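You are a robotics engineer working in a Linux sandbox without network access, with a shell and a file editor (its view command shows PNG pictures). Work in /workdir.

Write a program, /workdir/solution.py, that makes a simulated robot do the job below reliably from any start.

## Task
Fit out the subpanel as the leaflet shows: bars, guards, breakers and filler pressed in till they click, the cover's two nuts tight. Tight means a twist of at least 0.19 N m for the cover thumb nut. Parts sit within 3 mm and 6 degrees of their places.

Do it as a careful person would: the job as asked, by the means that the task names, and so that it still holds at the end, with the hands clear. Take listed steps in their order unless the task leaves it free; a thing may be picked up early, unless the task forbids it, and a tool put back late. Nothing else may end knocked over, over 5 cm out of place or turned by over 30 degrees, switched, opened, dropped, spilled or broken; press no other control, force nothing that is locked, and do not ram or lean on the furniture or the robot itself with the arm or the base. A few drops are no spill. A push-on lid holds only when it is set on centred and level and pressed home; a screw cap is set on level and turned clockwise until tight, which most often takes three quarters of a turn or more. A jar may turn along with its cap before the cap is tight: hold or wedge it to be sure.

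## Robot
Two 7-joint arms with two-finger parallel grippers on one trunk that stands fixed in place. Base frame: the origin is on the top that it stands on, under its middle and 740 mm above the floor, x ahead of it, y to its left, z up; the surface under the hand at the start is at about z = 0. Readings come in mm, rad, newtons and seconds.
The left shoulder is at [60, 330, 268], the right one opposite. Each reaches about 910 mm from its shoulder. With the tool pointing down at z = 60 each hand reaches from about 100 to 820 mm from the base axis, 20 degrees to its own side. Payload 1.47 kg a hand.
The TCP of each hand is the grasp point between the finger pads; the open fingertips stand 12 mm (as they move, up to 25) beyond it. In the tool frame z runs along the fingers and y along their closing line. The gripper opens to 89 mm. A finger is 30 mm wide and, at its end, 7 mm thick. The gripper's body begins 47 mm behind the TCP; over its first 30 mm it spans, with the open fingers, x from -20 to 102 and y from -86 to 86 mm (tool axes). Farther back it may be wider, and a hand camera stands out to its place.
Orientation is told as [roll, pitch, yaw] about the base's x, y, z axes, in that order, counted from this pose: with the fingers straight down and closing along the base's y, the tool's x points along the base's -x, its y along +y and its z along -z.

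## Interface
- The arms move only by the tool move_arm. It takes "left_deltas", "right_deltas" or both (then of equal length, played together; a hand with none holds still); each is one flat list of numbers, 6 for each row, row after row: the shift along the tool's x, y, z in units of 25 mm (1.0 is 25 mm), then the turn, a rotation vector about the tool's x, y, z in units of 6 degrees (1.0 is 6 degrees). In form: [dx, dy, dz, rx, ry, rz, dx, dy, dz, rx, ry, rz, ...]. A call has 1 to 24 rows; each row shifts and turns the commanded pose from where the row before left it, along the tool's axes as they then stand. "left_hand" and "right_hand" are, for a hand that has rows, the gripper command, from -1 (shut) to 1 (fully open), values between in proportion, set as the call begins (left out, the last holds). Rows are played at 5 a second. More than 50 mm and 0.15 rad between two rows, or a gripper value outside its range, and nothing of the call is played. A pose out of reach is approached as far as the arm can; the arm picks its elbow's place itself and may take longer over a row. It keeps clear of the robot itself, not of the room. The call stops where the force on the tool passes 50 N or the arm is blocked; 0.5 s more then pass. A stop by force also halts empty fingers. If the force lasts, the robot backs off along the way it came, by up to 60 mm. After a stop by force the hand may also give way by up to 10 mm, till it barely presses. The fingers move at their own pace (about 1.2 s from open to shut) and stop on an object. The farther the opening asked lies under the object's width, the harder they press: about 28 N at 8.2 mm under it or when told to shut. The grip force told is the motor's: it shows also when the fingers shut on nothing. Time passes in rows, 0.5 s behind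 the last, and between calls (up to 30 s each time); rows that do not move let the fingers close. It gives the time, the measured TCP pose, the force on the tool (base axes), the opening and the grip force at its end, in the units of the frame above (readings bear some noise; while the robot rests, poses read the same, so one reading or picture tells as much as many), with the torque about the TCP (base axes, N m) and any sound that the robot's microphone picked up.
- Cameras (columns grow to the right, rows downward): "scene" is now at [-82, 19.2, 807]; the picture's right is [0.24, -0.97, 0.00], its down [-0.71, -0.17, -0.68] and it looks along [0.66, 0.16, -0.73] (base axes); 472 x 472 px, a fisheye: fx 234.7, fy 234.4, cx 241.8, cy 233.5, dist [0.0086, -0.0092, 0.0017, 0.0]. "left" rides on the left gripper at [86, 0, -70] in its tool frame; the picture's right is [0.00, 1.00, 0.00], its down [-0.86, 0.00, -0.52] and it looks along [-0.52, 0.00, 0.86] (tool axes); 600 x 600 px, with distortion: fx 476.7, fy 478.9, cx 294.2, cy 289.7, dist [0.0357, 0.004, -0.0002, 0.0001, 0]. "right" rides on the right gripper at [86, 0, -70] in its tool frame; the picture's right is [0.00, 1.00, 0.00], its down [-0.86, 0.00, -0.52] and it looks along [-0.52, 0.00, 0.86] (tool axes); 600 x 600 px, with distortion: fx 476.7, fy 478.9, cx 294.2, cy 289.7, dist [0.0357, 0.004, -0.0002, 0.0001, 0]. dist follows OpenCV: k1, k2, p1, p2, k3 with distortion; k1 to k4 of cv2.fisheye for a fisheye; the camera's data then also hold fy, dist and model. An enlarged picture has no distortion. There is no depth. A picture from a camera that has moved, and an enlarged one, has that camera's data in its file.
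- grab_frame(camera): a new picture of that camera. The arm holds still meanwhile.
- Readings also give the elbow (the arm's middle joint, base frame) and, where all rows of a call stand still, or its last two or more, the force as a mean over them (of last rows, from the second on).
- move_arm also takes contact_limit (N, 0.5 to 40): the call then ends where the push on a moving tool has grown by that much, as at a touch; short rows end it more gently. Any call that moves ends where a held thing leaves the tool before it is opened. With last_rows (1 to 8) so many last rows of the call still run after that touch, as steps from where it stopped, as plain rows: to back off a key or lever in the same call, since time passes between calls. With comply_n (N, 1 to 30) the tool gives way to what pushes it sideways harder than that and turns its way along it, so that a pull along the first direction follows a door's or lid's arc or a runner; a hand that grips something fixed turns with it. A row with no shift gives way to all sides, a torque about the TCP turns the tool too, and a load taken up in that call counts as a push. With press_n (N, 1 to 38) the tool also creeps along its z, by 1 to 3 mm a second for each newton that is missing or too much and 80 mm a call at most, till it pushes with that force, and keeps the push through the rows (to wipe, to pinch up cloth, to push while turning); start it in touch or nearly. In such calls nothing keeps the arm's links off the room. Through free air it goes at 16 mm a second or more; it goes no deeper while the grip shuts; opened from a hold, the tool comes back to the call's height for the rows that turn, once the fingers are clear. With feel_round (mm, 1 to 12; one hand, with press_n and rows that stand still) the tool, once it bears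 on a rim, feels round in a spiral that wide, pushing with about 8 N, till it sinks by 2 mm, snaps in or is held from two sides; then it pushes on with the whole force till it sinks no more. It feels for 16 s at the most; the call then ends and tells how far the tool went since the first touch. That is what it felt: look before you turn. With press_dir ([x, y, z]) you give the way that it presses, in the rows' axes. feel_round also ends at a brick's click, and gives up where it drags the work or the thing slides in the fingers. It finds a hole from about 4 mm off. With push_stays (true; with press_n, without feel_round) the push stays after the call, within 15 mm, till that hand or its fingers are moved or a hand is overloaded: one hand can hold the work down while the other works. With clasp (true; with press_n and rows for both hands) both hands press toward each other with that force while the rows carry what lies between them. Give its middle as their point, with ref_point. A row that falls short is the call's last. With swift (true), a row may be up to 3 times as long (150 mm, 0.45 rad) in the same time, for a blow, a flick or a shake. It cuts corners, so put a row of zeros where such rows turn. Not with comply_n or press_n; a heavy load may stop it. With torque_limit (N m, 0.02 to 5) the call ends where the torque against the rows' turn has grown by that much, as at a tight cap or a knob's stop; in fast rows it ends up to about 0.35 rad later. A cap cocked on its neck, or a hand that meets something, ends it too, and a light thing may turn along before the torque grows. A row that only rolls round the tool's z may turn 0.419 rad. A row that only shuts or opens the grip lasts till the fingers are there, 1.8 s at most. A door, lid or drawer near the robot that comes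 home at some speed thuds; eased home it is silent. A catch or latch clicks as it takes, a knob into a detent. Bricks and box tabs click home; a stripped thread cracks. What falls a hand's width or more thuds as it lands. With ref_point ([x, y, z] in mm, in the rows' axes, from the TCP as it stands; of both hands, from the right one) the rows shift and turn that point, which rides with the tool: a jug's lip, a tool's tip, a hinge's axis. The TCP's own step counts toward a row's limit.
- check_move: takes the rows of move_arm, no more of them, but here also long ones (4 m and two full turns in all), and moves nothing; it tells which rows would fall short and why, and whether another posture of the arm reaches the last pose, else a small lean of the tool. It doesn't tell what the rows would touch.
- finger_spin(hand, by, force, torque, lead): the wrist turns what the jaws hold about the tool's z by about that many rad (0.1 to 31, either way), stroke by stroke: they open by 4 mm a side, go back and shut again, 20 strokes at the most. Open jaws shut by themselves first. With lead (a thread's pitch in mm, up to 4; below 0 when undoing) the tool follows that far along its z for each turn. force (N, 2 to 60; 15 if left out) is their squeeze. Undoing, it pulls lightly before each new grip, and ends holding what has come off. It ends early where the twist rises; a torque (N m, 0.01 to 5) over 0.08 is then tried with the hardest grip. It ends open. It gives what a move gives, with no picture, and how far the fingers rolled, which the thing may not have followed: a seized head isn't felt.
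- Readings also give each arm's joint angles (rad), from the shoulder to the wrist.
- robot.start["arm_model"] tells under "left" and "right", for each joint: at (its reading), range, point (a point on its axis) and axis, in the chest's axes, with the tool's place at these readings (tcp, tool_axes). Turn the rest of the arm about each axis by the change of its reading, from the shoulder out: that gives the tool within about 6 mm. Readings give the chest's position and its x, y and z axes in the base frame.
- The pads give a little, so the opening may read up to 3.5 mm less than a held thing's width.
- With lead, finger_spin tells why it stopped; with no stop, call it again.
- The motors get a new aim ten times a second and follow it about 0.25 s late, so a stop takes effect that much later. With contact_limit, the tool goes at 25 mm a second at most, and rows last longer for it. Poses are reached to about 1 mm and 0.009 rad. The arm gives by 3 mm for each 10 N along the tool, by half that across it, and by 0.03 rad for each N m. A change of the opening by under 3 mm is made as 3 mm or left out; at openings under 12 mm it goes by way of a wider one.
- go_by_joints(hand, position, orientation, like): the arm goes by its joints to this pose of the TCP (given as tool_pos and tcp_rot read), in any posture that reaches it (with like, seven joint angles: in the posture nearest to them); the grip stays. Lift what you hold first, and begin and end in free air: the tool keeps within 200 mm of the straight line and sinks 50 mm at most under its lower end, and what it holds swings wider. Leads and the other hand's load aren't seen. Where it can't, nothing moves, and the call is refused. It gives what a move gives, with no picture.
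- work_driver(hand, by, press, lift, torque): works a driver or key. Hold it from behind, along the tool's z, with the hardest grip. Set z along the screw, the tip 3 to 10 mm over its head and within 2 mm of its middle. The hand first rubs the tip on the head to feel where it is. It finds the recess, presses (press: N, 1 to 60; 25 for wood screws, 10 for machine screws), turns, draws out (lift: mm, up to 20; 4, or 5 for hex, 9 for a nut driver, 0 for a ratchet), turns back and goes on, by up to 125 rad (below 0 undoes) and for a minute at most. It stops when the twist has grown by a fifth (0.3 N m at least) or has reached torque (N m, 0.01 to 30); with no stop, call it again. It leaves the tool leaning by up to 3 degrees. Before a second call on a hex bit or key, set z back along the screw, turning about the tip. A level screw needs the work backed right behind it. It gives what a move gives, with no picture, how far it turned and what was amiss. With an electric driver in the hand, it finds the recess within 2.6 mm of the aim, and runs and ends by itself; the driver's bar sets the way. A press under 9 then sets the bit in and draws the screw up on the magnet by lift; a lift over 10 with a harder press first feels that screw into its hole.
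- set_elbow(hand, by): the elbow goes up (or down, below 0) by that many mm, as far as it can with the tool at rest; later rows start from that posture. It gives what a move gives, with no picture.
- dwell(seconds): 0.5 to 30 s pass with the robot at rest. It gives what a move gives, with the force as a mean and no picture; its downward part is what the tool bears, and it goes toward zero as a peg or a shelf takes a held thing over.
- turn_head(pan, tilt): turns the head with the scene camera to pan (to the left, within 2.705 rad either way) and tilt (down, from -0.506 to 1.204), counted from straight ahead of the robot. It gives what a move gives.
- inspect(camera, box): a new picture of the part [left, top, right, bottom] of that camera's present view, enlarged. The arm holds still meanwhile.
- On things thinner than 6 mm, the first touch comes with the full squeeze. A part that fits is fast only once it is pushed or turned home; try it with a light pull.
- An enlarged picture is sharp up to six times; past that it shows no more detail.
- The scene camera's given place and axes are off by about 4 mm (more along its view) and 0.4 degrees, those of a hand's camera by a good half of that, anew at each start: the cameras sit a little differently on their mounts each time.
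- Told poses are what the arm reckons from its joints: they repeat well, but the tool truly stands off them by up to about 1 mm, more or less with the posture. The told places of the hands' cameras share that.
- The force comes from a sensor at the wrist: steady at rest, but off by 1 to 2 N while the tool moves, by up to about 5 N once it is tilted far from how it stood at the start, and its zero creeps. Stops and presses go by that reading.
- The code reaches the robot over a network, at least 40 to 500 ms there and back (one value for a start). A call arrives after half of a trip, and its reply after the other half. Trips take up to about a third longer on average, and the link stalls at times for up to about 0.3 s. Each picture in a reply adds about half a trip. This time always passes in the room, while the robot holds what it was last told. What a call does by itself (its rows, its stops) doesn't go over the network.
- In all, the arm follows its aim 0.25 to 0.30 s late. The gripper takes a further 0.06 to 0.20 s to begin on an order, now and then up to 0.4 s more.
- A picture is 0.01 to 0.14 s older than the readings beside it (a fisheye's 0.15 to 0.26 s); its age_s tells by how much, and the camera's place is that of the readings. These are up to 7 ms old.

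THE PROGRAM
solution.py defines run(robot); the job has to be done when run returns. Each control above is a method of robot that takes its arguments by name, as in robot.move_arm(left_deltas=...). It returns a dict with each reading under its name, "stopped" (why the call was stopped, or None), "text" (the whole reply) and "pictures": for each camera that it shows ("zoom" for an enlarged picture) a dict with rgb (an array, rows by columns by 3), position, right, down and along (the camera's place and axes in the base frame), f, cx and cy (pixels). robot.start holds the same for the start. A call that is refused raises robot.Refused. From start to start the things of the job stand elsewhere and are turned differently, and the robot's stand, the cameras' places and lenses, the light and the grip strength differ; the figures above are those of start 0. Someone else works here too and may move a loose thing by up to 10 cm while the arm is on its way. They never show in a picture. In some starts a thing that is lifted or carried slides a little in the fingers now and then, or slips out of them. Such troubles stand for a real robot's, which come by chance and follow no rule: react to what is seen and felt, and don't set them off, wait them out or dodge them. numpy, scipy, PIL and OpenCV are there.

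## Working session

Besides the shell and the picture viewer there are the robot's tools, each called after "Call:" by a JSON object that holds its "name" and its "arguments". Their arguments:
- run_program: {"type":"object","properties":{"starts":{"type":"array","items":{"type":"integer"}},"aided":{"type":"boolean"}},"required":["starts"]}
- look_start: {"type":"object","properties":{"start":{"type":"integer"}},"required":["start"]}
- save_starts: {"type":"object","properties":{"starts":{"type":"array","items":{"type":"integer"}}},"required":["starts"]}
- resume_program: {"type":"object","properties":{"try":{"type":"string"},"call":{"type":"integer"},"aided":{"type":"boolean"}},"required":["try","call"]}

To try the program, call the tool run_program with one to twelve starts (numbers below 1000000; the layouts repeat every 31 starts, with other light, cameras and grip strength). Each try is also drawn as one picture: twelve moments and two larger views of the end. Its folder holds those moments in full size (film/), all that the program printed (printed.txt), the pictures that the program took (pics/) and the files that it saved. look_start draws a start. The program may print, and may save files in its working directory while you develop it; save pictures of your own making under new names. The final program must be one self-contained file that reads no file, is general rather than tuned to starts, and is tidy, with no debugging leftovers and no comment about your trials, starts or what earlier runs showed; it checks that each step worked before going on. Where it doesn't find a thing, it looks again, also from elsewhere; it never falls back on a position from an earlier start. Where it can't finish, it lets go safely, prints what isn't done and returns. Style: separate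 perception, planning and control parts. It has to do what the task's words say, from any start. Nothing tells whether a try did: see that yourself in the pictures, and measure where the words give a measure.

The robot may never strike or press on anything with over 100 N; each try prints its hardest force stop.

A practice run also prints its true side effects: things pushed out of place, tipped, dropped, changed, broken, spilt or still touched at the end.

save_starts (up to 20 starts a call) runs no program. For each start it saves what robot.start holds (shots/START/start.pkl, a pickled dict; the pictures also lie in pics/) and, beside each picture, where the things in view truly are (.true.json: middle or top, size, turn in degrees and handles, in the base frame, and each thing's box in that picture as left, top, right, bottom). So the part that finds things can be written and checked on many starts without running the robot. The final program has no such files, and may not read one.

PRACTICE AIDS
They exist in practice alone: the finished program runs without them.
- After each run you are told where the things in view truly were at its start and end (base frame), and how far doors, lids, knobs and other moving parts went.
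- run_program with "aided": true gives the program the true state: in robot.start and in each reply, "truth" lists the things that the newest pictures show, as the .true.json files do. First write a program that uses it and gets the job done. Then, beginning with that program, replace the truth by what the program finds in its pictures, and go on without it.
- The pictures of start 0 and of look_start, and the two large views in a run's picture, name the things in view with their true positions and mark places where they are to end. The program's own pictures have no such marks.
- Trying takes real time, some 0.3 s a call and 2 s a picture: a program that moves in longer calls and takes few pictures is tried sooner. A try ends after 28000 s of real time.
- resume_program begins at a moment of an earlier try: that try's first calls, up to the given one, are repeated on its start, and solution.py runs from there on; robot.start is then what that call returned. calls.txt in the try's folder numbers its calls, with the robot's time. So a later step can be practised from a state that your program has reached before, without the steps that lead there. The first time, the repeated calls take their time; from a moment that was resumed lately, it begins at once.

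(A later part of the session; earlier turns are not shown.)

```bash
cd /workdir; cat src/e_kinematics.py src/f_planner.py
```

```text
# =============================================================================
# Planning, part 1: the arms' kinematics
# =============================================================================

FINGERS_DOWN = np.diag([-1.0, 1.0, -1.0])  # the tool's axes at zero roll, pitch and yaw


def tool_pose(position, angles):
    return pose(position, Rotation.from_euler("xyz", angles).as_matrix() @ FINGERS_DOWN)


def tool_angles(T):
    R = T[:3, :3] @ FINGERS_DOWN
    yaw = math.atan2(R[1, 0], R[0, 0])
    rest = flat(0, 0, -yaw)[:3, :3] @ R
    return [math.atan2(-rest[1, 2], rest[1, 1]), math.atan2(-rest[2, 0], rest[0, 0]), yaw]


class Kinematics:
    def __init__(self, start, side):
        model, chest = start["arm_model"][side], np.array(start["chest position"])
        self.zero = np.array(model["at"])
        self.low, self.high = np.array(model["range"]).T + [[0.06], [-0.06]]
        self.points, self.axes = np.array(model["point"]) + chest, unit(np.array(model["axis"]))
        self.tool = pose(np.array(model["tcp"]) + chest, Rotation.from_matrix(np.transpose(model["tool_axes"])).as_matrix())
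        self.base, self.sense = self.points[0, :2], np.sign(self.axes[0, 2])
        self.cross = np.array([np.cross(np.eye(3), axis) for axis in self.axes])

    def forward(self, joints):
        """Tool poses, and each joint's point and axis, for rows of joint angles."""
        angles = np.atleast_2d(joints) - self.zero
        rotation, offset = np.tile(np.eye(3), (len(angles), 1, 1)), np.zeros((len(angles), 3))
        points, axes = [], []
        for angle, point, axis, cross in zip(angles.T[..., None, None], self.points, self.axes, self.cross):
            points.append(rotation @ point + offset)
            axes.append(rotation @ axis)
            rotation = rotation @ (np.eye(3) + np.sin(angle) * cross + (1 - np.cos(angle)) * (cross @ cross))
            offset = points[-1] - rotation @ point
        tools = np.tile(np.eye(4), (len(angles), 1, 1))
        tools[:, :3, :3], tools[:, :3, 3] = rotation @ self.tool[:3, :3], rotation @ self.tool[:3, 3] + offset
        return tools, np.stack(points, 1), np.stack(axes, 1)

    def spine(self, joints):
        """Points along the middle of the forearm, and of the wrist."""
        tools, points, axes = self.forward(joints)
        back = axes[:, 4] * np.sign(((points[:, 3] - points[:, 4]) * axes[:, 4]).sum(1))[:, None]
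        return (points[:, 4, None] + np.arange(0, 301, 50)[:, None] * back[:, None],
                tools[:, None, :3, 3] - np.arange(165, 260, 45)[:, None] * tools[:, None, :3, 2])

    def upright_posture(self, goals):
        """A first guess with the elbow up and the arm in one plane."""
        wrist = goals[:, :2, 3] - 250 * goals[:, :2, 2] - self.base
        swing = np.arctan2(wrist[:, 1], wrist[:, 0])
        yaw = np.arctan2(goals[:, 1, 0] + goals[:, 0, 1], goals[:, 0, 0] - goals[:, 1, 1])
        joints = np.tile([0, 0.2, 0, 1.9, 0, 1.05, 0], (len(goals), 1))
        joints[:, 0], joints[:, 6] = self.sense * swing, -self.sense * wrap(yaw - swing)
        return joints

    def solve(self, goals, seeds=None, rounds=40, elbow_up=True):
        """Joint angles for tool poses, and whether they reach them."""
        goals = np.reshape(goals, (-1, 4, 4))
        joints = self.upright_posture(goals) if seeds is None else np.broadcast_to(seeds, (len(goals), 7))
        for left in range(rounds, -1, -1):
            tools, points, axes = self.forward(joints)
            twist = Rotation.from_matrix(goals[:, :3, :3] @ tools[:, :3, :3].transpose(0, 2, 1)).as_rotvec()
            error = np.hstack([(goals[:, :3, 3] - tools[:, :3, 3]) / 300, twist])
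            if not left:
                return joints, norm(error) < 0.002
            slopes = np.concatenate([np.cross(axes, tools[:, None, :3, 3] - points) / 300, axes], 2)
            solver = slopes @ np.linalg.inv(slopes.transpose(0, 2, 1) @ slopes + 1e-3 * np.eye(6))
            drift = joints * [0, 0, -0.4, 0, 0, 0, 0] * (elbow_up and left > 8)
            step = drift + np.einsum("nij,nj->ni", solver, error - np.einsum("nij,ni->nj", slopes, drift))
            step *= np.minimum(1, 0.35 / np.maximum(np.abs(step).max(1, keepdims=True), 1e-9))
            joints = np.clip(joints + step, self.low, self.high)



# =============================================================================
# Planning, part 2: room for the gripper, grips, places to turn a part over, routes
# =============================================================================

Move = namedtuple("Move", "side grip opening goal final")  # goal: the thing's pose when it is let go
Route = namedtuple("Route", "lift waypoints")  # straight up to lift, then by the joints through (pose, joints)


@functools.cache
def gripper_points(*widths):
    """Points on the fingers, and on the rest of the gripper, at these openings."""
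    return (surface([solid for width in widths for solid in fingers(width)], 5),
            surface([solid for width in widths for solid in hand(width)], 12))


@functools.cache
def skin(kind):
    return surface(kind.shape.solids, 10)


def swept(load):
    """Points in the tool's frame that a held thing may take up if it turns a little between the pads."""
    return np.vstack([apply(about_pads(turn(Y, angle)) @ load.pose, skin(load.kind)) for angle in (-0.22, 0, 0.22)])


class Relief:
    """The height of whatever stands on each cell of the table."""

    def __init__(self, world, but=None):
        self.height = np.zeros(world.clear.shape, np.float32)
        layers = []
        for thing in world.things:
            for solid in thing.kind.shape.solids if thing is not but else ():
                corners = apply(thing.pose, solid)
                top = corners[:, 2].max()
                if thing.kind in (LEAFLET, MAST):  # these slant
                    cloud = (corners[:, None] + np.linspace(0, 1, 60)[:, None, None, None] * (corners - corners[:, None])).reshape(-1, 3)
                    layers += [(z, cloud[cloud[:, 2] > z - 15]) for z in np.arange(top, 0, -15)]
                else:
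                    layers.append((top, corners))
        for top, corners in sorted(layers, key=first):
            stamp(self.height, corners, float(top))
        for area, patch in blobs(world.strange):
            self.height[patch] = np.maximum(self.height[patch], 280 if area > 25000 else 100 if area > 6000 else 75 if area > 900 else 20)
        self.widened = {}

    def over(self, points, margin):
        """How high each point is over everything within margin mm of it sideways."""
        if margin not in self.widened:
            self.widened[margin] = widen(self.height, margin / CELL)
        return points[..., 2] - self.widened[margin][cells(points)]

    def room(self, tools, widths, sideways=2):
        """For each tool pose: how far the gripper could sink before it comes too near something."""
        tips, body = gripper_points(*widths)
        return np.concatenate([np.minimum(self.over(apply_each(some, tips), sideways).min(1) - 2,
                                          self.over(apply_each(some, body), sideways + 4).min(1) - 6)
                               for some in np.array_split(tools, 1 + len(tools) // 400)])


@functools.cache
def all_grips(kind):
    """Every way to pinch such a thing: arrays of tool poses, widths, firmness and a number for each direction."""
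    tools, widths, firmness, family = [], [], [], []
    weight = np.average([solid.mean(0) for solid in kind.shape.solids], 0, [ConvexHull(solid).volume for solid in kind.shape.solids])
    for (axis, solid), angle in itertools.product(kind.pinches, np.arange(48) * 7.5 * DEG):
        low, high, across = solid.min(0), solid.max(0), np.eye(3)[axis]
        middle, width = (low + high) / 2, high[axis] - low[axis]
        if width > WIDEST - 10:
            continue
        face = np.stack(np.meshgrid(*[[0] if k == axis else np.arange(-half + 1.5, half - 1, 1.5)
                                      for k, half in enumerate((high - low) / 2)]), -1).reshape(-1, 3)
        ahead = apply(turn(across, angle), np.roll(across, 1))
        aside = np.cross(across, ahead)
        u, v, centre = face @ aside, face @ ahead, (weight - middle) @ np.transpose([aside, ahead])
        offsets, depths = np.arange(-45, 46, 2.5), v.min() + np.arange(3, 36, 1.5)
        beside, within = (np.abs(u - offsets[:, None]) < PAD - 1) * 1.0, (v < depths[:, None]).T * 1.0
        count = np.maximum(beside @ within, 1e-3)
        lever = np.hypot(beside * u @ within / count - centre[0], beside * v @ within / count - centre[1])
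        firm = np.log(np.minimum(count * 2.25, 300) / 300) - lever / 80
        i, j = np.nonzero(count * 2.25 > 40)
        for s in SIDES:
            some = np.tile(pose(rotation=np.transpose([s * aside, s * across, ahead])), (len(i), 1, 1)).astype(np.float32)
            some[:, :3, 3] = middle + offsets[i, None] * aside + (depths[j, None] - fingertip(width)) * ahead
            family.append(np.full(len(i), len(tools)))
            tools.append(some)
            widths.append(np.full(len(i), width))
            firmness.append(firm[i, j])
    return [np.concatenate(values) for values in (tools, widths, firmness, family)]


def lowest_point(T, grips, widths):
    """How high over the table the gripper's lowest corner is, for grips on a thing in this pose."""
    heights = np.zeros(len(grips))
    for width in np.unique(widths):
        corners = np.vstack(fingers(width) + [solid + (0, 0, 3) for solid in hand(min(width + 14, WIDEST))])
        up = T[2] @ grips[widths == width]
        heights[widths == width] = (up[:, :3] @ corners[ConvexHull(corners).vertices].T).min(1) + up[:, 3]
    return heights


def fits_round(kind, T, grip, opening):
    """Whether the open gripper slides down past a thing in this pose, and then shuts on the right faces."""
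    outside = apply(grip.tool, np.vstack(gripper_points(opening)))
    nearly_shut = apply(grip.tool, gripper_points(grip.width + 6)[0])
    return not (kind.shape.hides(1e5 * T[2, :3], outside, 2.5).any() or kind.shape.holds(nearly_shut, 2.0).any())


class Planner:
    def __init__(self, start, world):
        self.world, self.arms = world, {side: Kinematics(start, side) for side in ("left", "right")}
        self.refused = []  # (side, tool pose) that the robot would not or could not take

    # ---- reach

    def link_room(self, side, joints, relief):
        """How far the forearm and the wrist could sink."""
        forearm, wrist = self.arms[side].spine(joints)
        return np.minimum(relief.over(forearm, 56).min(1) - 62, relief.over(wrist, 46).min(1) - 52)

    def elbow_room(self, side, joints):
        """How far the forearm, the wrist and the gripper keep from the mast and from the other arm's trunk."""
        arm, other = self.arms[side], next(arm for name, arm in self.arms.items() if name != side)
        room = []
        for points, radius in ((np.hstack(arm.spine(joints)), 50), (apply_each(arm.forward(joints)[0], np.vstack(hand(WIDEST))), 0)):
            mast = np.hypot(points[..., 0] + (points[..., 2] - 85) / 9, points[..., 1]) - 40
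            trunk = norm(points[..., :2] - other.base) - np.interp(points[..., 2] + radius, (150, 200), (60, 105))
            room.append(np.minimum(mast, trunk).min(1) - radius)
        return np.minimum(*room)

    def clear_of_feet(self, tools):
        """Whether the robot lets the gripper come so near to the feet of its arms."""
        points = apply_each(tools, np.vstack(fingers(WIDEST) + hand(WIDEST)[:2]))
        return np.all([(norm(points[..., :2] - arm.base) > np.where(points[..., 2] < 60, 72, 62)).all(1) for arm in self.arms.values()], 0)

    def reach(self, side, tools, relief, rise=70):
        """Joint angles for tool poses, and how awkward each is: infinite if the arm can't go there and rise from there."""
        arm, tools = self.arms[side], np.reshape(tools, (-1, 4, 4))
        best, least = np.zeros((len(tools), 7)), np.full(len(tools), np.inf)
        possible = (norm(tools[:, :2, 3] - 150 * tools[:, :2, 2] - arm.base) < 760) & self.clear_of_feet(tools)
        for elbow, wrist in ((0, 0), (0, 0.9), (0, -0.9), (0.9, 0.6), (-0.9, -0.6)):
            todo = np.nonzero(np.isinf(least) & possible)[0]
            if not len(todo):
                break
            seeds = arm.upright_posture(tools[todo]) + (-0.7 * elbow, -abs(elbow), elbow, abs(elbow), wrist, 0, -0.6 * elbow)
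            joints, low_ok = arm.solve(tools[todo], seeds, 30, not elbow)
            above, high_ok = arm.solve(raised(tools[todo], rise), joints, 8, False)
            spare = np.minimum(joints - arm.low, arm.high - joints).min(1)
            bent = np.minimum(np.abs(joints[:, 5]), np.abs(above[:, 5]))
            room = np.minimum(self.elbow_room(side, joints), self.elbow_room(side, above))
            good = low_ok & high_ok & (np.abs(above - joints).max(1) < 0.8) & (spare > 0.01)
            good &= (room > 0) & (self.link_room(side, joints, relief) > 0)
            cost = 3 * np.maximum(0, [0.4 - bent, 0.3 - spare, 0.9 - joints[:, 3], 0.6 - room / 100]).sum(0)
            best[todo], least[todo] = joints, np.where(good, cost, np.inf)
        for other, T in self.refused:
            alike = (norm(tools[:, :3, 3] - T[:3, 3]) < 40) & (np.abs(tools[:, :3, :3] - T[:3, :3]).max((1, 2)) < 0.1)
            least[alike & (other == side)] = np.inf
        return best, least

    def viewpoints(self, side, point, distance, joints, tilts=(0.0, 0.35, 0.6)):
        """Tool poses from which the hand's camera looks at a point, the handiest first."""
        relief, tools, costs = Relief(self.world), [], []
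        for tilt, yaw in itertools.product(tilts, np.arange(12) * 30 * DEG):
            tool = hanging((0, 0, 0), yaw, 0.5434 - tilt)
            camera = tool @ CAMERA
            tools.append(pose(point - distance * camera[:3, 2] - camera[:3, 3]) @ tool)
            costs.append(2 * (tilt - tilts[0]) ** 2)
        tools = np.array(tools)
        postures, awkward = self.reach(side, tools, relief, 20)
        costs = costs + awkward + 0.1 * norm(postures - joints)
        eyes = (tools @ CAMERA)[:, None, :3, 3]
        in_sight = relief.over(point + np.linspace(0.3, 1, 30)[:, None] * (eyes - point), 30).min(1) > 0
        costs = np.where(relief.room(tools, (WIDEST,), 12) > 15, costs + 3 * ~in_sight, np.inf)
        return [tools[k] for k in np.argsort(costs) if np.isfinite(costs[k])]

    def nearest_sides(self, point):
        return sorted(self.arms, key=lambda side: norm(point[:2] - self.arms[side].base) - 250 * (side == "left"))

    # ---- routes

    def shaft(self, side, tool, joints):
        """The poses straight over this one that the arm can rise through, with their joint angles."""
        tools = np.array([raised(tool, by) for by in range(0, 400, 10)])
        postures, ok = self.arms[side].solve(tools, joints, 14, False)
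        room = self.elbow_room(side, postures)
        ok &= (room > min(0, room[0]) - 1) & (np.abs(np.diff(postures, axis=0, prepend=postures[:1])).max(1) < 0.25)
        return list(zip(tools, postures))[:1 + np.cumprod(ok[1:]).sum()]

    def stages(self, side, a, b):
        """Cuts a move by the joints into pieces that keep the tool near a straight line; gives their ends."""
        path = self.arms[side].forward(np.linspace(a, b, 9))[0][:, :3, 3]
        straight = norm(path - np.linspace(path[0], path[-1], 9)).max() < 120 and path[:, 2].min() > path[(0, -1), 2].min() - 25
        if straight and np.abs(b - a)[:6].max() < 1.5:
            return [b]
        return self.stages(side, a, (a + b) / 2) + self.stages(side, (a + b) / 2, b)

    def route(self, side, tool, joints, goal, width, load=None, may_rise=True):
        """A way from a pose to somewhere straight over the goal; load: a held thing, with its pose in the tool's frame."""
        relief, arm = Relief(self.world), self.arms[side]
        cloud = np.vstack(gripper_points(10 * math.ceil(width / 10) - 1) + ((swept(load),) if load else ()))

        def headroom(postures):
            points = apply_each(arm.forward(postures)[0], cloud)
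            return np.min([relief.over(points, 14).min(1) - 15, self.link_room(side, postures, relief) - 5,
                           self.elbow_room(side, postures) - 10], 0)

        def free(a, b):
            room = headroom(np.linspace(a, b, 4 + int(np.abs(b - a).max() / 0.05)))
            return room.min() >= min(0, room[0], room[-1]) - 1

        def lifted(shaft, height):
            points = apply(shaft[0][0], cloud)
            by = max(height - points[:, 2].min(), min(130 - points[:, 2].min(), 20 - relief.over(points, 14).min()))
            return shaft[int(np.clip(math.ceil(by / 10), 0, len(shaft) - 1))]

        target, awkward = self.reach(side, goal, relief, 20)
        if np.isinf(awkward[0]):
            return None
        up, down = self.shaft(side, tool, joints)[:None if may_rise else 1], self.shaft(side, goal, target[0])
        for height in (80, 125, 180, 250, 320):
            (start, a), (end, b) = lifted(up, height), lifted(down, height)
            detours = [] if height < 125 else [
                np.array([(1 - share) * a[0] + share * b[0], shoulder, 0, elbow, 0, 1.0, (1 - roll) * a[6] + roll * b[6]])
                for shoulder, elbow in ((0.0, 2.0), (-0.3, 2.0), (0.1, 1.5)) for share, roll in ((0.5, 0.5), (0, 0), (1, 1), (0, 1), (1, 0))]
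            for path in [[a, b]] + [[a, via, b] for via in detours]:
                if all(free(p, q) for p, q in zip(path, path[1:])):
                    stages = [stage for p, q in zip(path, path[1:]) for stage in self.stages(side, p, q)]
                    return Route(start, list(zip(list(arm.forward(stages)[0][:-1]) + [end], stages)))
        return None

    # ---- moves

    def final_moves(self, kind, T, step, relief):
        """Grips that take a part from where it lies straight to its seat, the best first."""
        seat, found = self.world.box.pose @ step.seat, []
        twins = kind.twins[:len(kind.twins) // 2] if kind is NUT else kind.twins
        grips = [(twin, grip, number) for number, grip in enumerate(step.grips) for twin in twins]
        picks = np.array([T @ twin @ grip.tool for twin, grip, _ in grips])
        sets = np.array([seat @ grip.tool for grip in step.grips])
        width = step.grips[0].width
        crowded = relief.over(apply_each(sets, gripper_points(width)[1]), 4).min(1) < 2
        for extra, side in itertools.product((14, 8), self.arms):
            opening = max(width + extra, 18)
            usable = np.nonzero(relief.room(picks, (width, opening), 4 if extra > 8 else 2) > 0)[0]
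            if len(usable):
                before, pick_cost = self.reach(side, picks[usable], relief)
                after, set_cost = self.reach(side, sets, relief)
                for k, posture, cost in zip(usable, before, pick_cost):
                    twin, grip, number = grips[k]
                    cost += set_cost[number] + 0.08 * norm(after[number] - posture) + norm(grip.tool[:2, 3]) / 40
                    if np.isfinite(cost) and not crowded[number]:
                        move = Move(side, Grip(twin @ grip.tool, width), opening, seat @ inverse(twin), True)
                        found.append((cost + (extra < 14) + 0.5 * (side == "right"), move))
        return [move for _, move in sorted(found, key=first)]

    def pickable(self, kind, T, rest, relief):
        """(cost, side, grip, opening) for grips that can take a thing where it lies and set it down in this rest."""
        tools, widths, firmness, family = all_grips(kind)
        at_pick, at_rest = T[2] @ tools, rest[2] @ tools
        keep = np.nonzero((at_pick[:, 2] < 0.01) & (at_rest[:, 2] < 0.01) & (np.abs(at_pick[:, 1]) < 0.6) & (np.abs(at_rest[:, 1]) < 0.1))[0]
        spare = np.minimum(*(lowest_point(P, tools[keep], widths[keep]) for P in (T, rest)))
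        keep, spare = keep[spare > 2.5], spare[spare > 2.5]
        costs = -firmness[keep] - 0.05 * np.minimum(spare, 8) + 0.25 * (2 + at_pick[keep, 2] + at_rest[keep, 2]) ** 2
        found = []
        for number in np.unique(family[keep]):
            order = np.nonzero(family[keep] == number)[0]
            order = order[np.argsort(costs[order])]
            order = order[np.unique(np.floor(tools[keep[order], :3, 3] / 6), axis=0, return_index=True)[1]]
            order = order[np.argsort(costs[order])][:25]
            width = float(widths[keep[order[0]]])
            for extra in (14, 8):
                opening = min(width + extra, WIDEST)
                roomy = order[relief.room(T @ tools[keep[order]], (width, opening), 4 if extra > 8 else 2) > 0]
                grips = ((k, Grip(pose(tools[keep[k], :3, 3], Rotation.from_matrix(tools[keep[k], :3, :3]).as_matrix()), width)) for k in roomy[:12])
                good = next(((k, grip) for k, grip in grips if all(fits_round(kind, P, grip, opening) for P in (T, rest))), None)
                if good:
                    found.append((costs[good[0]] + 0.4 * (extra < 14), good[1], opening))
                    break
        options = []
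        for side in self.arms if found else ():
            _, awkward = self.reach(side, [T @ grip.tool for _, grip, _ in found], relief)
            options += [(cost + 0.5 * more + 0.6 * (side == "right"), side, grip, opening)
                        for (cost, grip, opening), more in zip(found, awkward) if np.isfinite(more)]
        return sorted(options, key=first)

    def places(self, side, kind, rest, grip, opening, near, relief):
        """Poses in this rest, on bare mat, in which the held thing can be set down; the best first."""
        world, base = self.world, self.arms[side].base
        held = rest @ grip.tool
        footprint = norm(apply(rest, kind.shape.corners)[:, :2]).max()
        bare = (world.clear | (relief.height == 0) & ~world.strange & (norm(CELLS - near[:2]) < kind.radius)) & (relief.height == 0)
        free = cv2.distanceTransform((widen(widen(bare, 2), -2) & world.table).astype(np.uint8), cv2.DIST_L2, 5)[::8, ::8] * CELL - footprint
        spots = np.dstack([CELLS[::8, ::8], np.zeros(free.shape)])
        distance = norm(spots[..., :2] - base)
        usable = (free > 15) & (distance > 220) & (distance < 720) & (spots[..., 0] > 120) & world.station(spots)
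        usable &= widen(world.table, -(footprint + 35) / CELL)[::8, ::8] > 0
        spots, free, distance = spots[usable], free[usable], distance[usable]
        costs = (norm(spots - near) + norm(spots - world.box.pose[:3, 3])) / 700
        costs += np.maximum(0, [(45 - free) / 30, (distance - 600) / 150, (300 - distance) / 100, (280 - spots[:, 0]) / 120]).sum(0)
        yaws = np.arange(24) * 15 * DEG
        costs = costs[:, None] + np.zeros(len(yaws))
        if held[2, 2] > -0.75:  # a tool that lies nearly level has to point away from the shoulder
            turned = np.abs(wrap(heading(held[:3, 2]) + yaws - np.arctan2(*(spots[:, :2] - base).T[::-1])[:, None]))
            costs += np.where((turned < 110 * DEG) & (distance[:, None] > 330), np.maximum(0, 520 - distance[:, None]) / 150, np.inf)
        order = np.argsort(costs, None)[:np.isfinite(costs).sum()]
        for batch in np.array_split(order, 1 + len(order) // 500) if len(order) else ():
            i, j = np.unravel_index(batch, costs.shape)
            goals = np.array([flat(*spots[a, :2], yaws[b]) for a, b in zip(i, j)]) @ rest
            roomy = np.nonzero(relief.room(goals @ grip.tool, (grip.width, opening), 8) > 0)[0]
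            if len(roomy):
                _, awkward = self.reach(side, goals[roomy] @ grip.tool, relief)
                for k in np.argsort(costs[i, j][roomy] + awkward)[:np.isfinite(awkward).sum()]:
                    yield goals[roomy[k]]

    def moves(self, thing, step):
        """First moves of the ways to bring a part to its seat, the shortest ways first."""
        kind, relief = thing.kind, Relief(self.world, thing)
        rests = {tuple((rest @ twin)[2, :3].round()): (number, rest @ twin)
                 for number, rest in enumerate(kind.rests) for twin in kind.twins[::-(-len(kind.twins) // 4)]}.values()
        failures = Counter()  # how often a rest has led nowhere with so many moves left

        @functools.cache
        def options(key):
            T = np.reshape(key, (4, 4))
            found = [(cost + 0.3 * (number > 0) + 0.3 * (number == kind.rest_of(T)), number, rest, *way)
                     for number, rest in rests for cost, *way in self.pickable(kind, T, rest, relief)[:6]]
            return sorted(found, key=first)

        def search(T, left):
            if not left:
                yield from self.final_moves(kind, T, step, relief)
                return
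            patience = 24 if left == 1 else 3
            for _, number, rest, side, grip, opening in options(tuple(T.flat)):
                tried, places = [], self.places(side, kind, rest, grip, opening, apply(T, kind.middle), relief)
                for goal in places if failures[number, left] < patience else ():
                    if failures[number, left] >= patience or len(tried) >= patience / 2:
                        break
                    if all(norm(goal[:3, 3] - other[:3, 3]) > 80 or np.abs(goal - other)[:3, :3].max() > 0.4 for other in tried):
                        tried.append(goal)
                        if next(search(goal, left - 1), None):
                            yield Move(side, grip, opening, goal, False)
                        else:
                            failures[number, left] += 1

        for detours in range(4):
            yield from search(thing.pose, detours)
```

```bash
cd /workdir; cat src/g_control.py src/h_scout.py
```

```text
# =============================================================================
# Control: the arms' moves, grips and pictures
# =============================================================================


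GIVE = 0.55  # how far the arm gives, in mm for each newton


class Setback(Exception):
    """Something went otherwise than planned; the job looks again and tries anew."""


class Arm:
    def __init__(self, robot, side):
        self.robot, self.side = robot, side
        self.mount, self.calibrated = np.eye(4), False
        self.base = np.array(robot.start["arm_model"][side]["point"][0][:2])
        self.clicked, self.tare = False, np.zeros(3)
        self._note(robot.start)
        self.aim = self.tool  # the commanded pose, from which the rows of a move count

    def _note(self, reply):
        def reading(name):
            return reply[f"{self.side}_{name}"]
        self.tool = tool_pose(reading("tool_pos"), reading("tcp_rot"))
        self.joints, self.width = np.array(reading("joint angles")), reading("width")
        self.force, self.torque = np.array(reading("ft_force")), np.array(reading("torque"))
        self.stopped, self.text = reply["stopped"] or "", reply["text"]
        self.clicked |= "snap" in str(reply.get("heard"))

    def _call(self, control, **arguments):
        try:
            self._note(getattr(self.robot, control)(**arguments))
        except self.robot.Refused as refusal:
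            self.stopped = ""
            raise Setback(f"the robot refused a move: {refusal}") from None

    def _play(self, rows, width=None, **options):
        if width is not None:
            options[f"{self.side}_hand"] = float(np.clip(2 * width / WIDEST - 1, -1, 1))
        options = {name: value for name, value in options.items() if value is not None}
        self._call("move_arm", **{f"{self.side}_deltas": np.ravel(rows).tolist()}, **options)

    def _rows(self, goal, step, swing=0.1):
        """Rows that lead straight to a pose."""
        change = inverse(self.aim) @ goal
        twist = rotvec(change)
        count = max(1, math.ceil(max(norm(change[:3, 3]) / step, norm(twist) / swing)))
        return [[*Rotation.from_rotvec(-twist * k / count).apply(change[:3, 3] / count / 25), *(twist / count / (6 * DEG))]
                for k in range(count)]

    def _check_arrival(self, goal):
        miss = norm(self.tool[:3, 3] - goal[:3, 3])
        self.aim = goal if miss < 3 and not self.stopped else self.tool
        if self.stopped or miss > 8:
            raise Setback(f"a move fell short by {miss:.0f} mm {self.stopped}")

    def _verdict(self, goal):
        try:
            return self.robot.check_move(**{f"{self.side}_deltas": np.ravel(self._rows(goal, 100, 0.5)).tolist()})["text"]
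        except self.robot.Refused:
            return ""

    def can_reach(self, goal):
        """Whether the robot would go straight to this pose."""
        return "every row is in reach" in self._verdict(goal)

    def can_take(self, goal):
        """Whether the robot has any posture for this pose."""
        return "no clear posture" not in self._verdict(goal)

    def line(self, goal, step=25.0, touch=None, width=None):
        """Goes straight to a pose. With touch, it stops where it meets so many newtons, and tells whether it did."""
        rows = self._rows(goal, step)
        for k in range(0, len(rows), 24):
            self._play(rows[k:k + 24], width, contact_limit=touch)
            if self.stopped:
                break
        if touch and "as much as was asked" in self.stopped:
            way = unit(goal[:3, 3] - self.aim[:3, 3])
            self.aim = pose(self.aim[:3, 3] + way * (way @ (self.tool[:3, 3] - self.aim[:3, 3])), goal[:3, :3])
            return True
        self._check_arrival(goal)
        return False

    def rise(self, by, **options):
        return self.line(raised(self.aim, by), **options)

    def sink(self, goal, width=None):
        """Sinks through what should be free air."""
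        if self.line(goal, 5, 8, width):
            self.rise(30)
            raise Setback("something is in the way")

    def swing(self, goal, joints):
        """Goes by the joints to a pose, in the posture nearest to these angles."""
        self._call("go_by_joints", hand=self.side, position=goal[:3, 3].tolist(), orientation=tool_angles(goal), like=joints.tolist())
        self._check_arrival(goal)

    def grip(self, width):
        self._play([[0] * 6], width)

    def settle(self, goal):
        """Goes to a pose, and makes up for what the readings show it to be off sideways."""
        self.line(goal)
        for _ in range(2):
            miss = (goal - self.tool)[:2, 3]
            if norm(miss) > 0.3:
                self.line(shift(*miss) @ self.aim)

    def press(self, forces):
        """Leans on what the tool touches with each of these forces in turn, straight down, till it clicks."""
        outward = np.append(unit(self.tool[:2, 3] - self.base), 0)
        give = GIVE * (np.eye(3) + 0.35 * (np.outer(outward, Z) + np.outer(Z, outward)))
        for force in forces:
            if not self.clicked:
                goal = pose(-give @ (force * Z - self.force + self.tare)) @ self.aim
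                self._play(self._rows(goal, 3))
                self.aim = self.tool if self.stopped else goal
        self.line(pose(self.tool[:3, 3], self.aim[:3, :3]), 10)

    def touch(self, goal, step, force):
        """Goes slowly toward a pose till it meets something; tells whether it did."""
        self.tare, self.clicked = self.force, False
        return self.line(goal, step, force)

    def spin(self, by, **options):
        self._call("finger_spin", hand=self.side, by=by, **options)
        self.aim = self.tool

    def picture(self, box=(5, 5, 595, 595)):
        reply = self.robot.inspect(camera=self.side, box=[int(value) for value in box])
        return View(reply["pictures"]["zoom"], self.side, self.mount)


class Body:
    """Both arms, moved one at a time along planned routes."""

    def __init__(self, robot, planner):
        self.planner, self.arms = planner, {side: Arm(robot, side) for side in planner.arms}
        self.load = None  # a thing in the working hand, with its pose in the tool's frame

    def parking(self, side):
        base = self.planner.arms[side].base
        return hanging((base[0], base[1] + math.copysign(500, base[1]), 380), math.copysign(math.pi / 2, base[1]))

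    def park(self, arm):
        if norm(arm.tool[:3, 3] - self.parking(arm.side)[:3, 3]) > 30:
            self.planner.refused[:] = [entry for entry in self.planner.refused if entry[1][2, 3] < 370]
            self.travel(arm, self.parking(arm.side))

    def use(self, side):
        """This arm, with the other out of its way."""
        for arm in self.arms.values():
            if arm.side != side:
                self.park(arm)
        return self.arms[side]

    def travel(self, arm, goal, may_rise=True):
        """Brings the tool to a free place straight over a pose that it can reach from there."""
        route = self.planner.route(arm.side, arm.aim, arm.joints, goal, arm.width, self.load, may_rise)
        if route and route.lift[2, 3] > arm.aim[2, 3] + 1:
            try:
                arm.line(route.lift)
            except Setback:
                if arm.stopped:
                    raise
                return self.travel(arm, goal, False)
        arm.stopped = ""
        try:
            if route is None:
                raise Setback("there is no route")
            for waypoint in route.waypoints:
                arm.swing(*waypoint)
            if arm.aim[2, 3] > goal[2, 3] + 1 and not arm.can_reach(goal):
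                raise Setback("a pose is out of reach")
        except Setback:
            if not arm.stopped:
                self.planner.refused.append((arm.side, goal))
            raise

# =============================================================================
# Looking: where to point the cameras, and when
# =============================================================================


@functools.cache
def finger_shape(width):
    return Shape(fingers(width) + hand(width)[:2], piece=100.0)


class Scout:
    def __init__(self, body):
        self.body, self.planner, self.world = body, body.planner, body.planner.world

    def view(self, arm, *box):
        """A picture, with all that is known to hide things in it."""
        view, load = arm.picture(*box), self.body.load
        view.blockers = [(finger_shape(round(arm.width)), view.tool)] + [(t.kind.shape, t.pose) for t in self.world.things if not t.loose]
        if load:
            view.blockers.append((load.kind.shape, view.tool @ load.pose))
        return view

    def closer(self, arm, view, point, reach=80.0):
        """An enlarged picture of what lies within reach of a point."""
        half = np.clip(reach * view.f / apply(inverse(view.pose), point)[2], 50, 295)
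        middle = np.clip(view.project(point), half + 2, 598 - half)
        return self.view(arm, (*(middle - half), *(middle + half)))

    def aim(self, point, distance, sides=None, choose=lambda tools: tools, **options):
        """Points a hand's camera at a spot, and gives that arm."""
        for side in sides or self.planner.nearest_sides(point):
            for tool in choose(self.planner.viewpoints(side, point, distance, self.body.arms[side].joints, **options))[:3]:
                try:
                    arm = self.body.use(side)
                    self.body.travel(arm, tool)
                    if arm.aim[2, 3] > tool[2, 3] + 1:
                        arm.line(tool)
                    if arm.width < WIDEST - 5:
                        arm.grip(WIDEST)
                    return arm
                except Setback:
                    continue
        raise Setback("no camera gets a view of the place")

    def sweep(self):
        """Finders for pictures from high over the whole table."""
        for arm in self.body.arms.values():
            arm.rise(max(0, 420 - arm.aim[2, 3]))
        finders = []
        for side, headings in (("right", (35, -10)), ("left", (-75, -25, 25, 65, 105))):
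            arm = self.body.use(side)
            for angle in np.multiply(headings, DEG):
                tool = hanging((0, 0, 0), angle, 0.5434)
                eye = apply(flat(*self.planner.arms[side].base, angle), (400, 0, 540))
                try:
                    self.body.travel(arm, pose(eye - (tool @ CAMERA)[:3, 3]) @ tool)
                    finders.append(self.world.read(self.view(arm)))
                except Setback:
                    continue
        return finders

    def survey(self):
        """Finds the box, the leaflet and the cover, and notes where else something stands."""
        world, finders = self.world, self.sweep()
        world.box = world.find_large(BOX, finders)
        if not world.box:
            raise Setback("the subpanel isn't in sight")
        world.find_large(LEAFLET, finders, world.box.pose @ shift(y=300))
        world.find_large(COVER, finders)
        for finder in finders:
            world.update(finder)

    def calibrate(self, side):
        """Measures how a hand's camera sits on its mount, by the box as seen from several sides."""
        arm, world, views = self.body.arms[side], self.world, []
        if arm.calibrated:
            return

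        def most_different(tools):
            return sorted(tools, key=lambda tool: -min((norm(rotvec(inverse(view.tool) @ tool)) for view in views), default=0))
        for tilt in (0.0, 0.5, 0.2, 0.55):
            try:
                self.aim(apply(world.box.pose, (0, 0, 30)), 340, [side], most_different, tilts=(tilt,))
                views.append(self.view(arm))
            except Setback:
                continue
        if len(views) < 2:
            raise Setback("the box can't be seen from enough sides")
        change, mount, match = calibrate(views, [world.box] + world.fitted)
        if match.support < 0.2:
            raise Setback("the box doesn't look as expected")
        if not any(other.calibrated for other in self.body.arms.values()):
            world.box.pose = change @ world.box.pose
        arm.mount, arm.calibrated = mount, True

    def look(self, point, distance=330.0):
        """Brings what is known round a spot up to date; gives the arm and its picture."""
        sides = [side for side in self.planner.nearest_sides(point) if self.planner.viewpoints(side, point, distance, np.zeros(7))]
        if not sides:
            raise Setback("no camera gets a view of the place")
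        self.calibrate(sides[0])
        arm = self.aim(point, distance, sides)
        view = self.view(arm)
        self.world.update(self.world.read(view), functools.partial(self.closer, arm, view))
        return arm, view

    def explore(self, enough):
        """Looks where parts may lie, till enough() is true."""
        visited = []
        while not enough() and len(visited) < 25:
            spot = self.world.unexplored(visited)
            if spot is None:
                break
            visited.append(spot)
            try:
                self.look(spot, 380)
            except Setback:
                continue
        return enough()

    def examine(self, thing):
        """A close look at a thing; gives it, or a like thing that lies near, with its exact pose."""
        world, kind = self.world, thing.kind
        arm, view = self.look(thing.middle, 480 if kind is COVER else 300)
        thing = min(world.of_kind(kind), key=lambda other: norm(other.middle - thing.middle), default=None)
        if thing is None or not view.inside(view.project(thing.middle), 40):
            raise Setback(f"the {kind.name} isn't where it was")
        if kind is not COVER:
            finder = world.enlarged(self.closer(arm, view, thing.middle, kind.radius + 20), thing)
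            found = finder.identify(finder.view.project(thing.middle), PARTS, [(kind, kind.rest_of(thing.pose))])
            merit, seen = max([finder.rate(kind, thing.pose)] + [(found[0] - 0.02, found[1])] * bool(found), key=first)
            thing.kind, thing.pose = seen.kind, seen.pose
            if merit < 0.1:
                world.things.remove(thing)
            if merit < 0.1 or seen.kind is not kind:
                raise Setback(f"what was taken for the {kind.name} is something else")
        return thing

    def confirm(self, arm, thing):
        """From just over a thing: sees that it still lies as thought, and gives its pose as this arm sees it."""
        kind = thing.kind
        spread = (3, 3, 0.8, 0.003, 0.003, 3 / kind.radius if kind is not NUT else 1e-4)
        change, match = fit_near(self.view(arm), [thing], thing.middle, spread, 6)
        if match.support < 0.35:
            raise Setback("the part has moved")
        seen, thing.pose = change @ thing.pose, flat(*change[:2, 3], rotvec(change)[2]) @ thing.pose
        return seen
```

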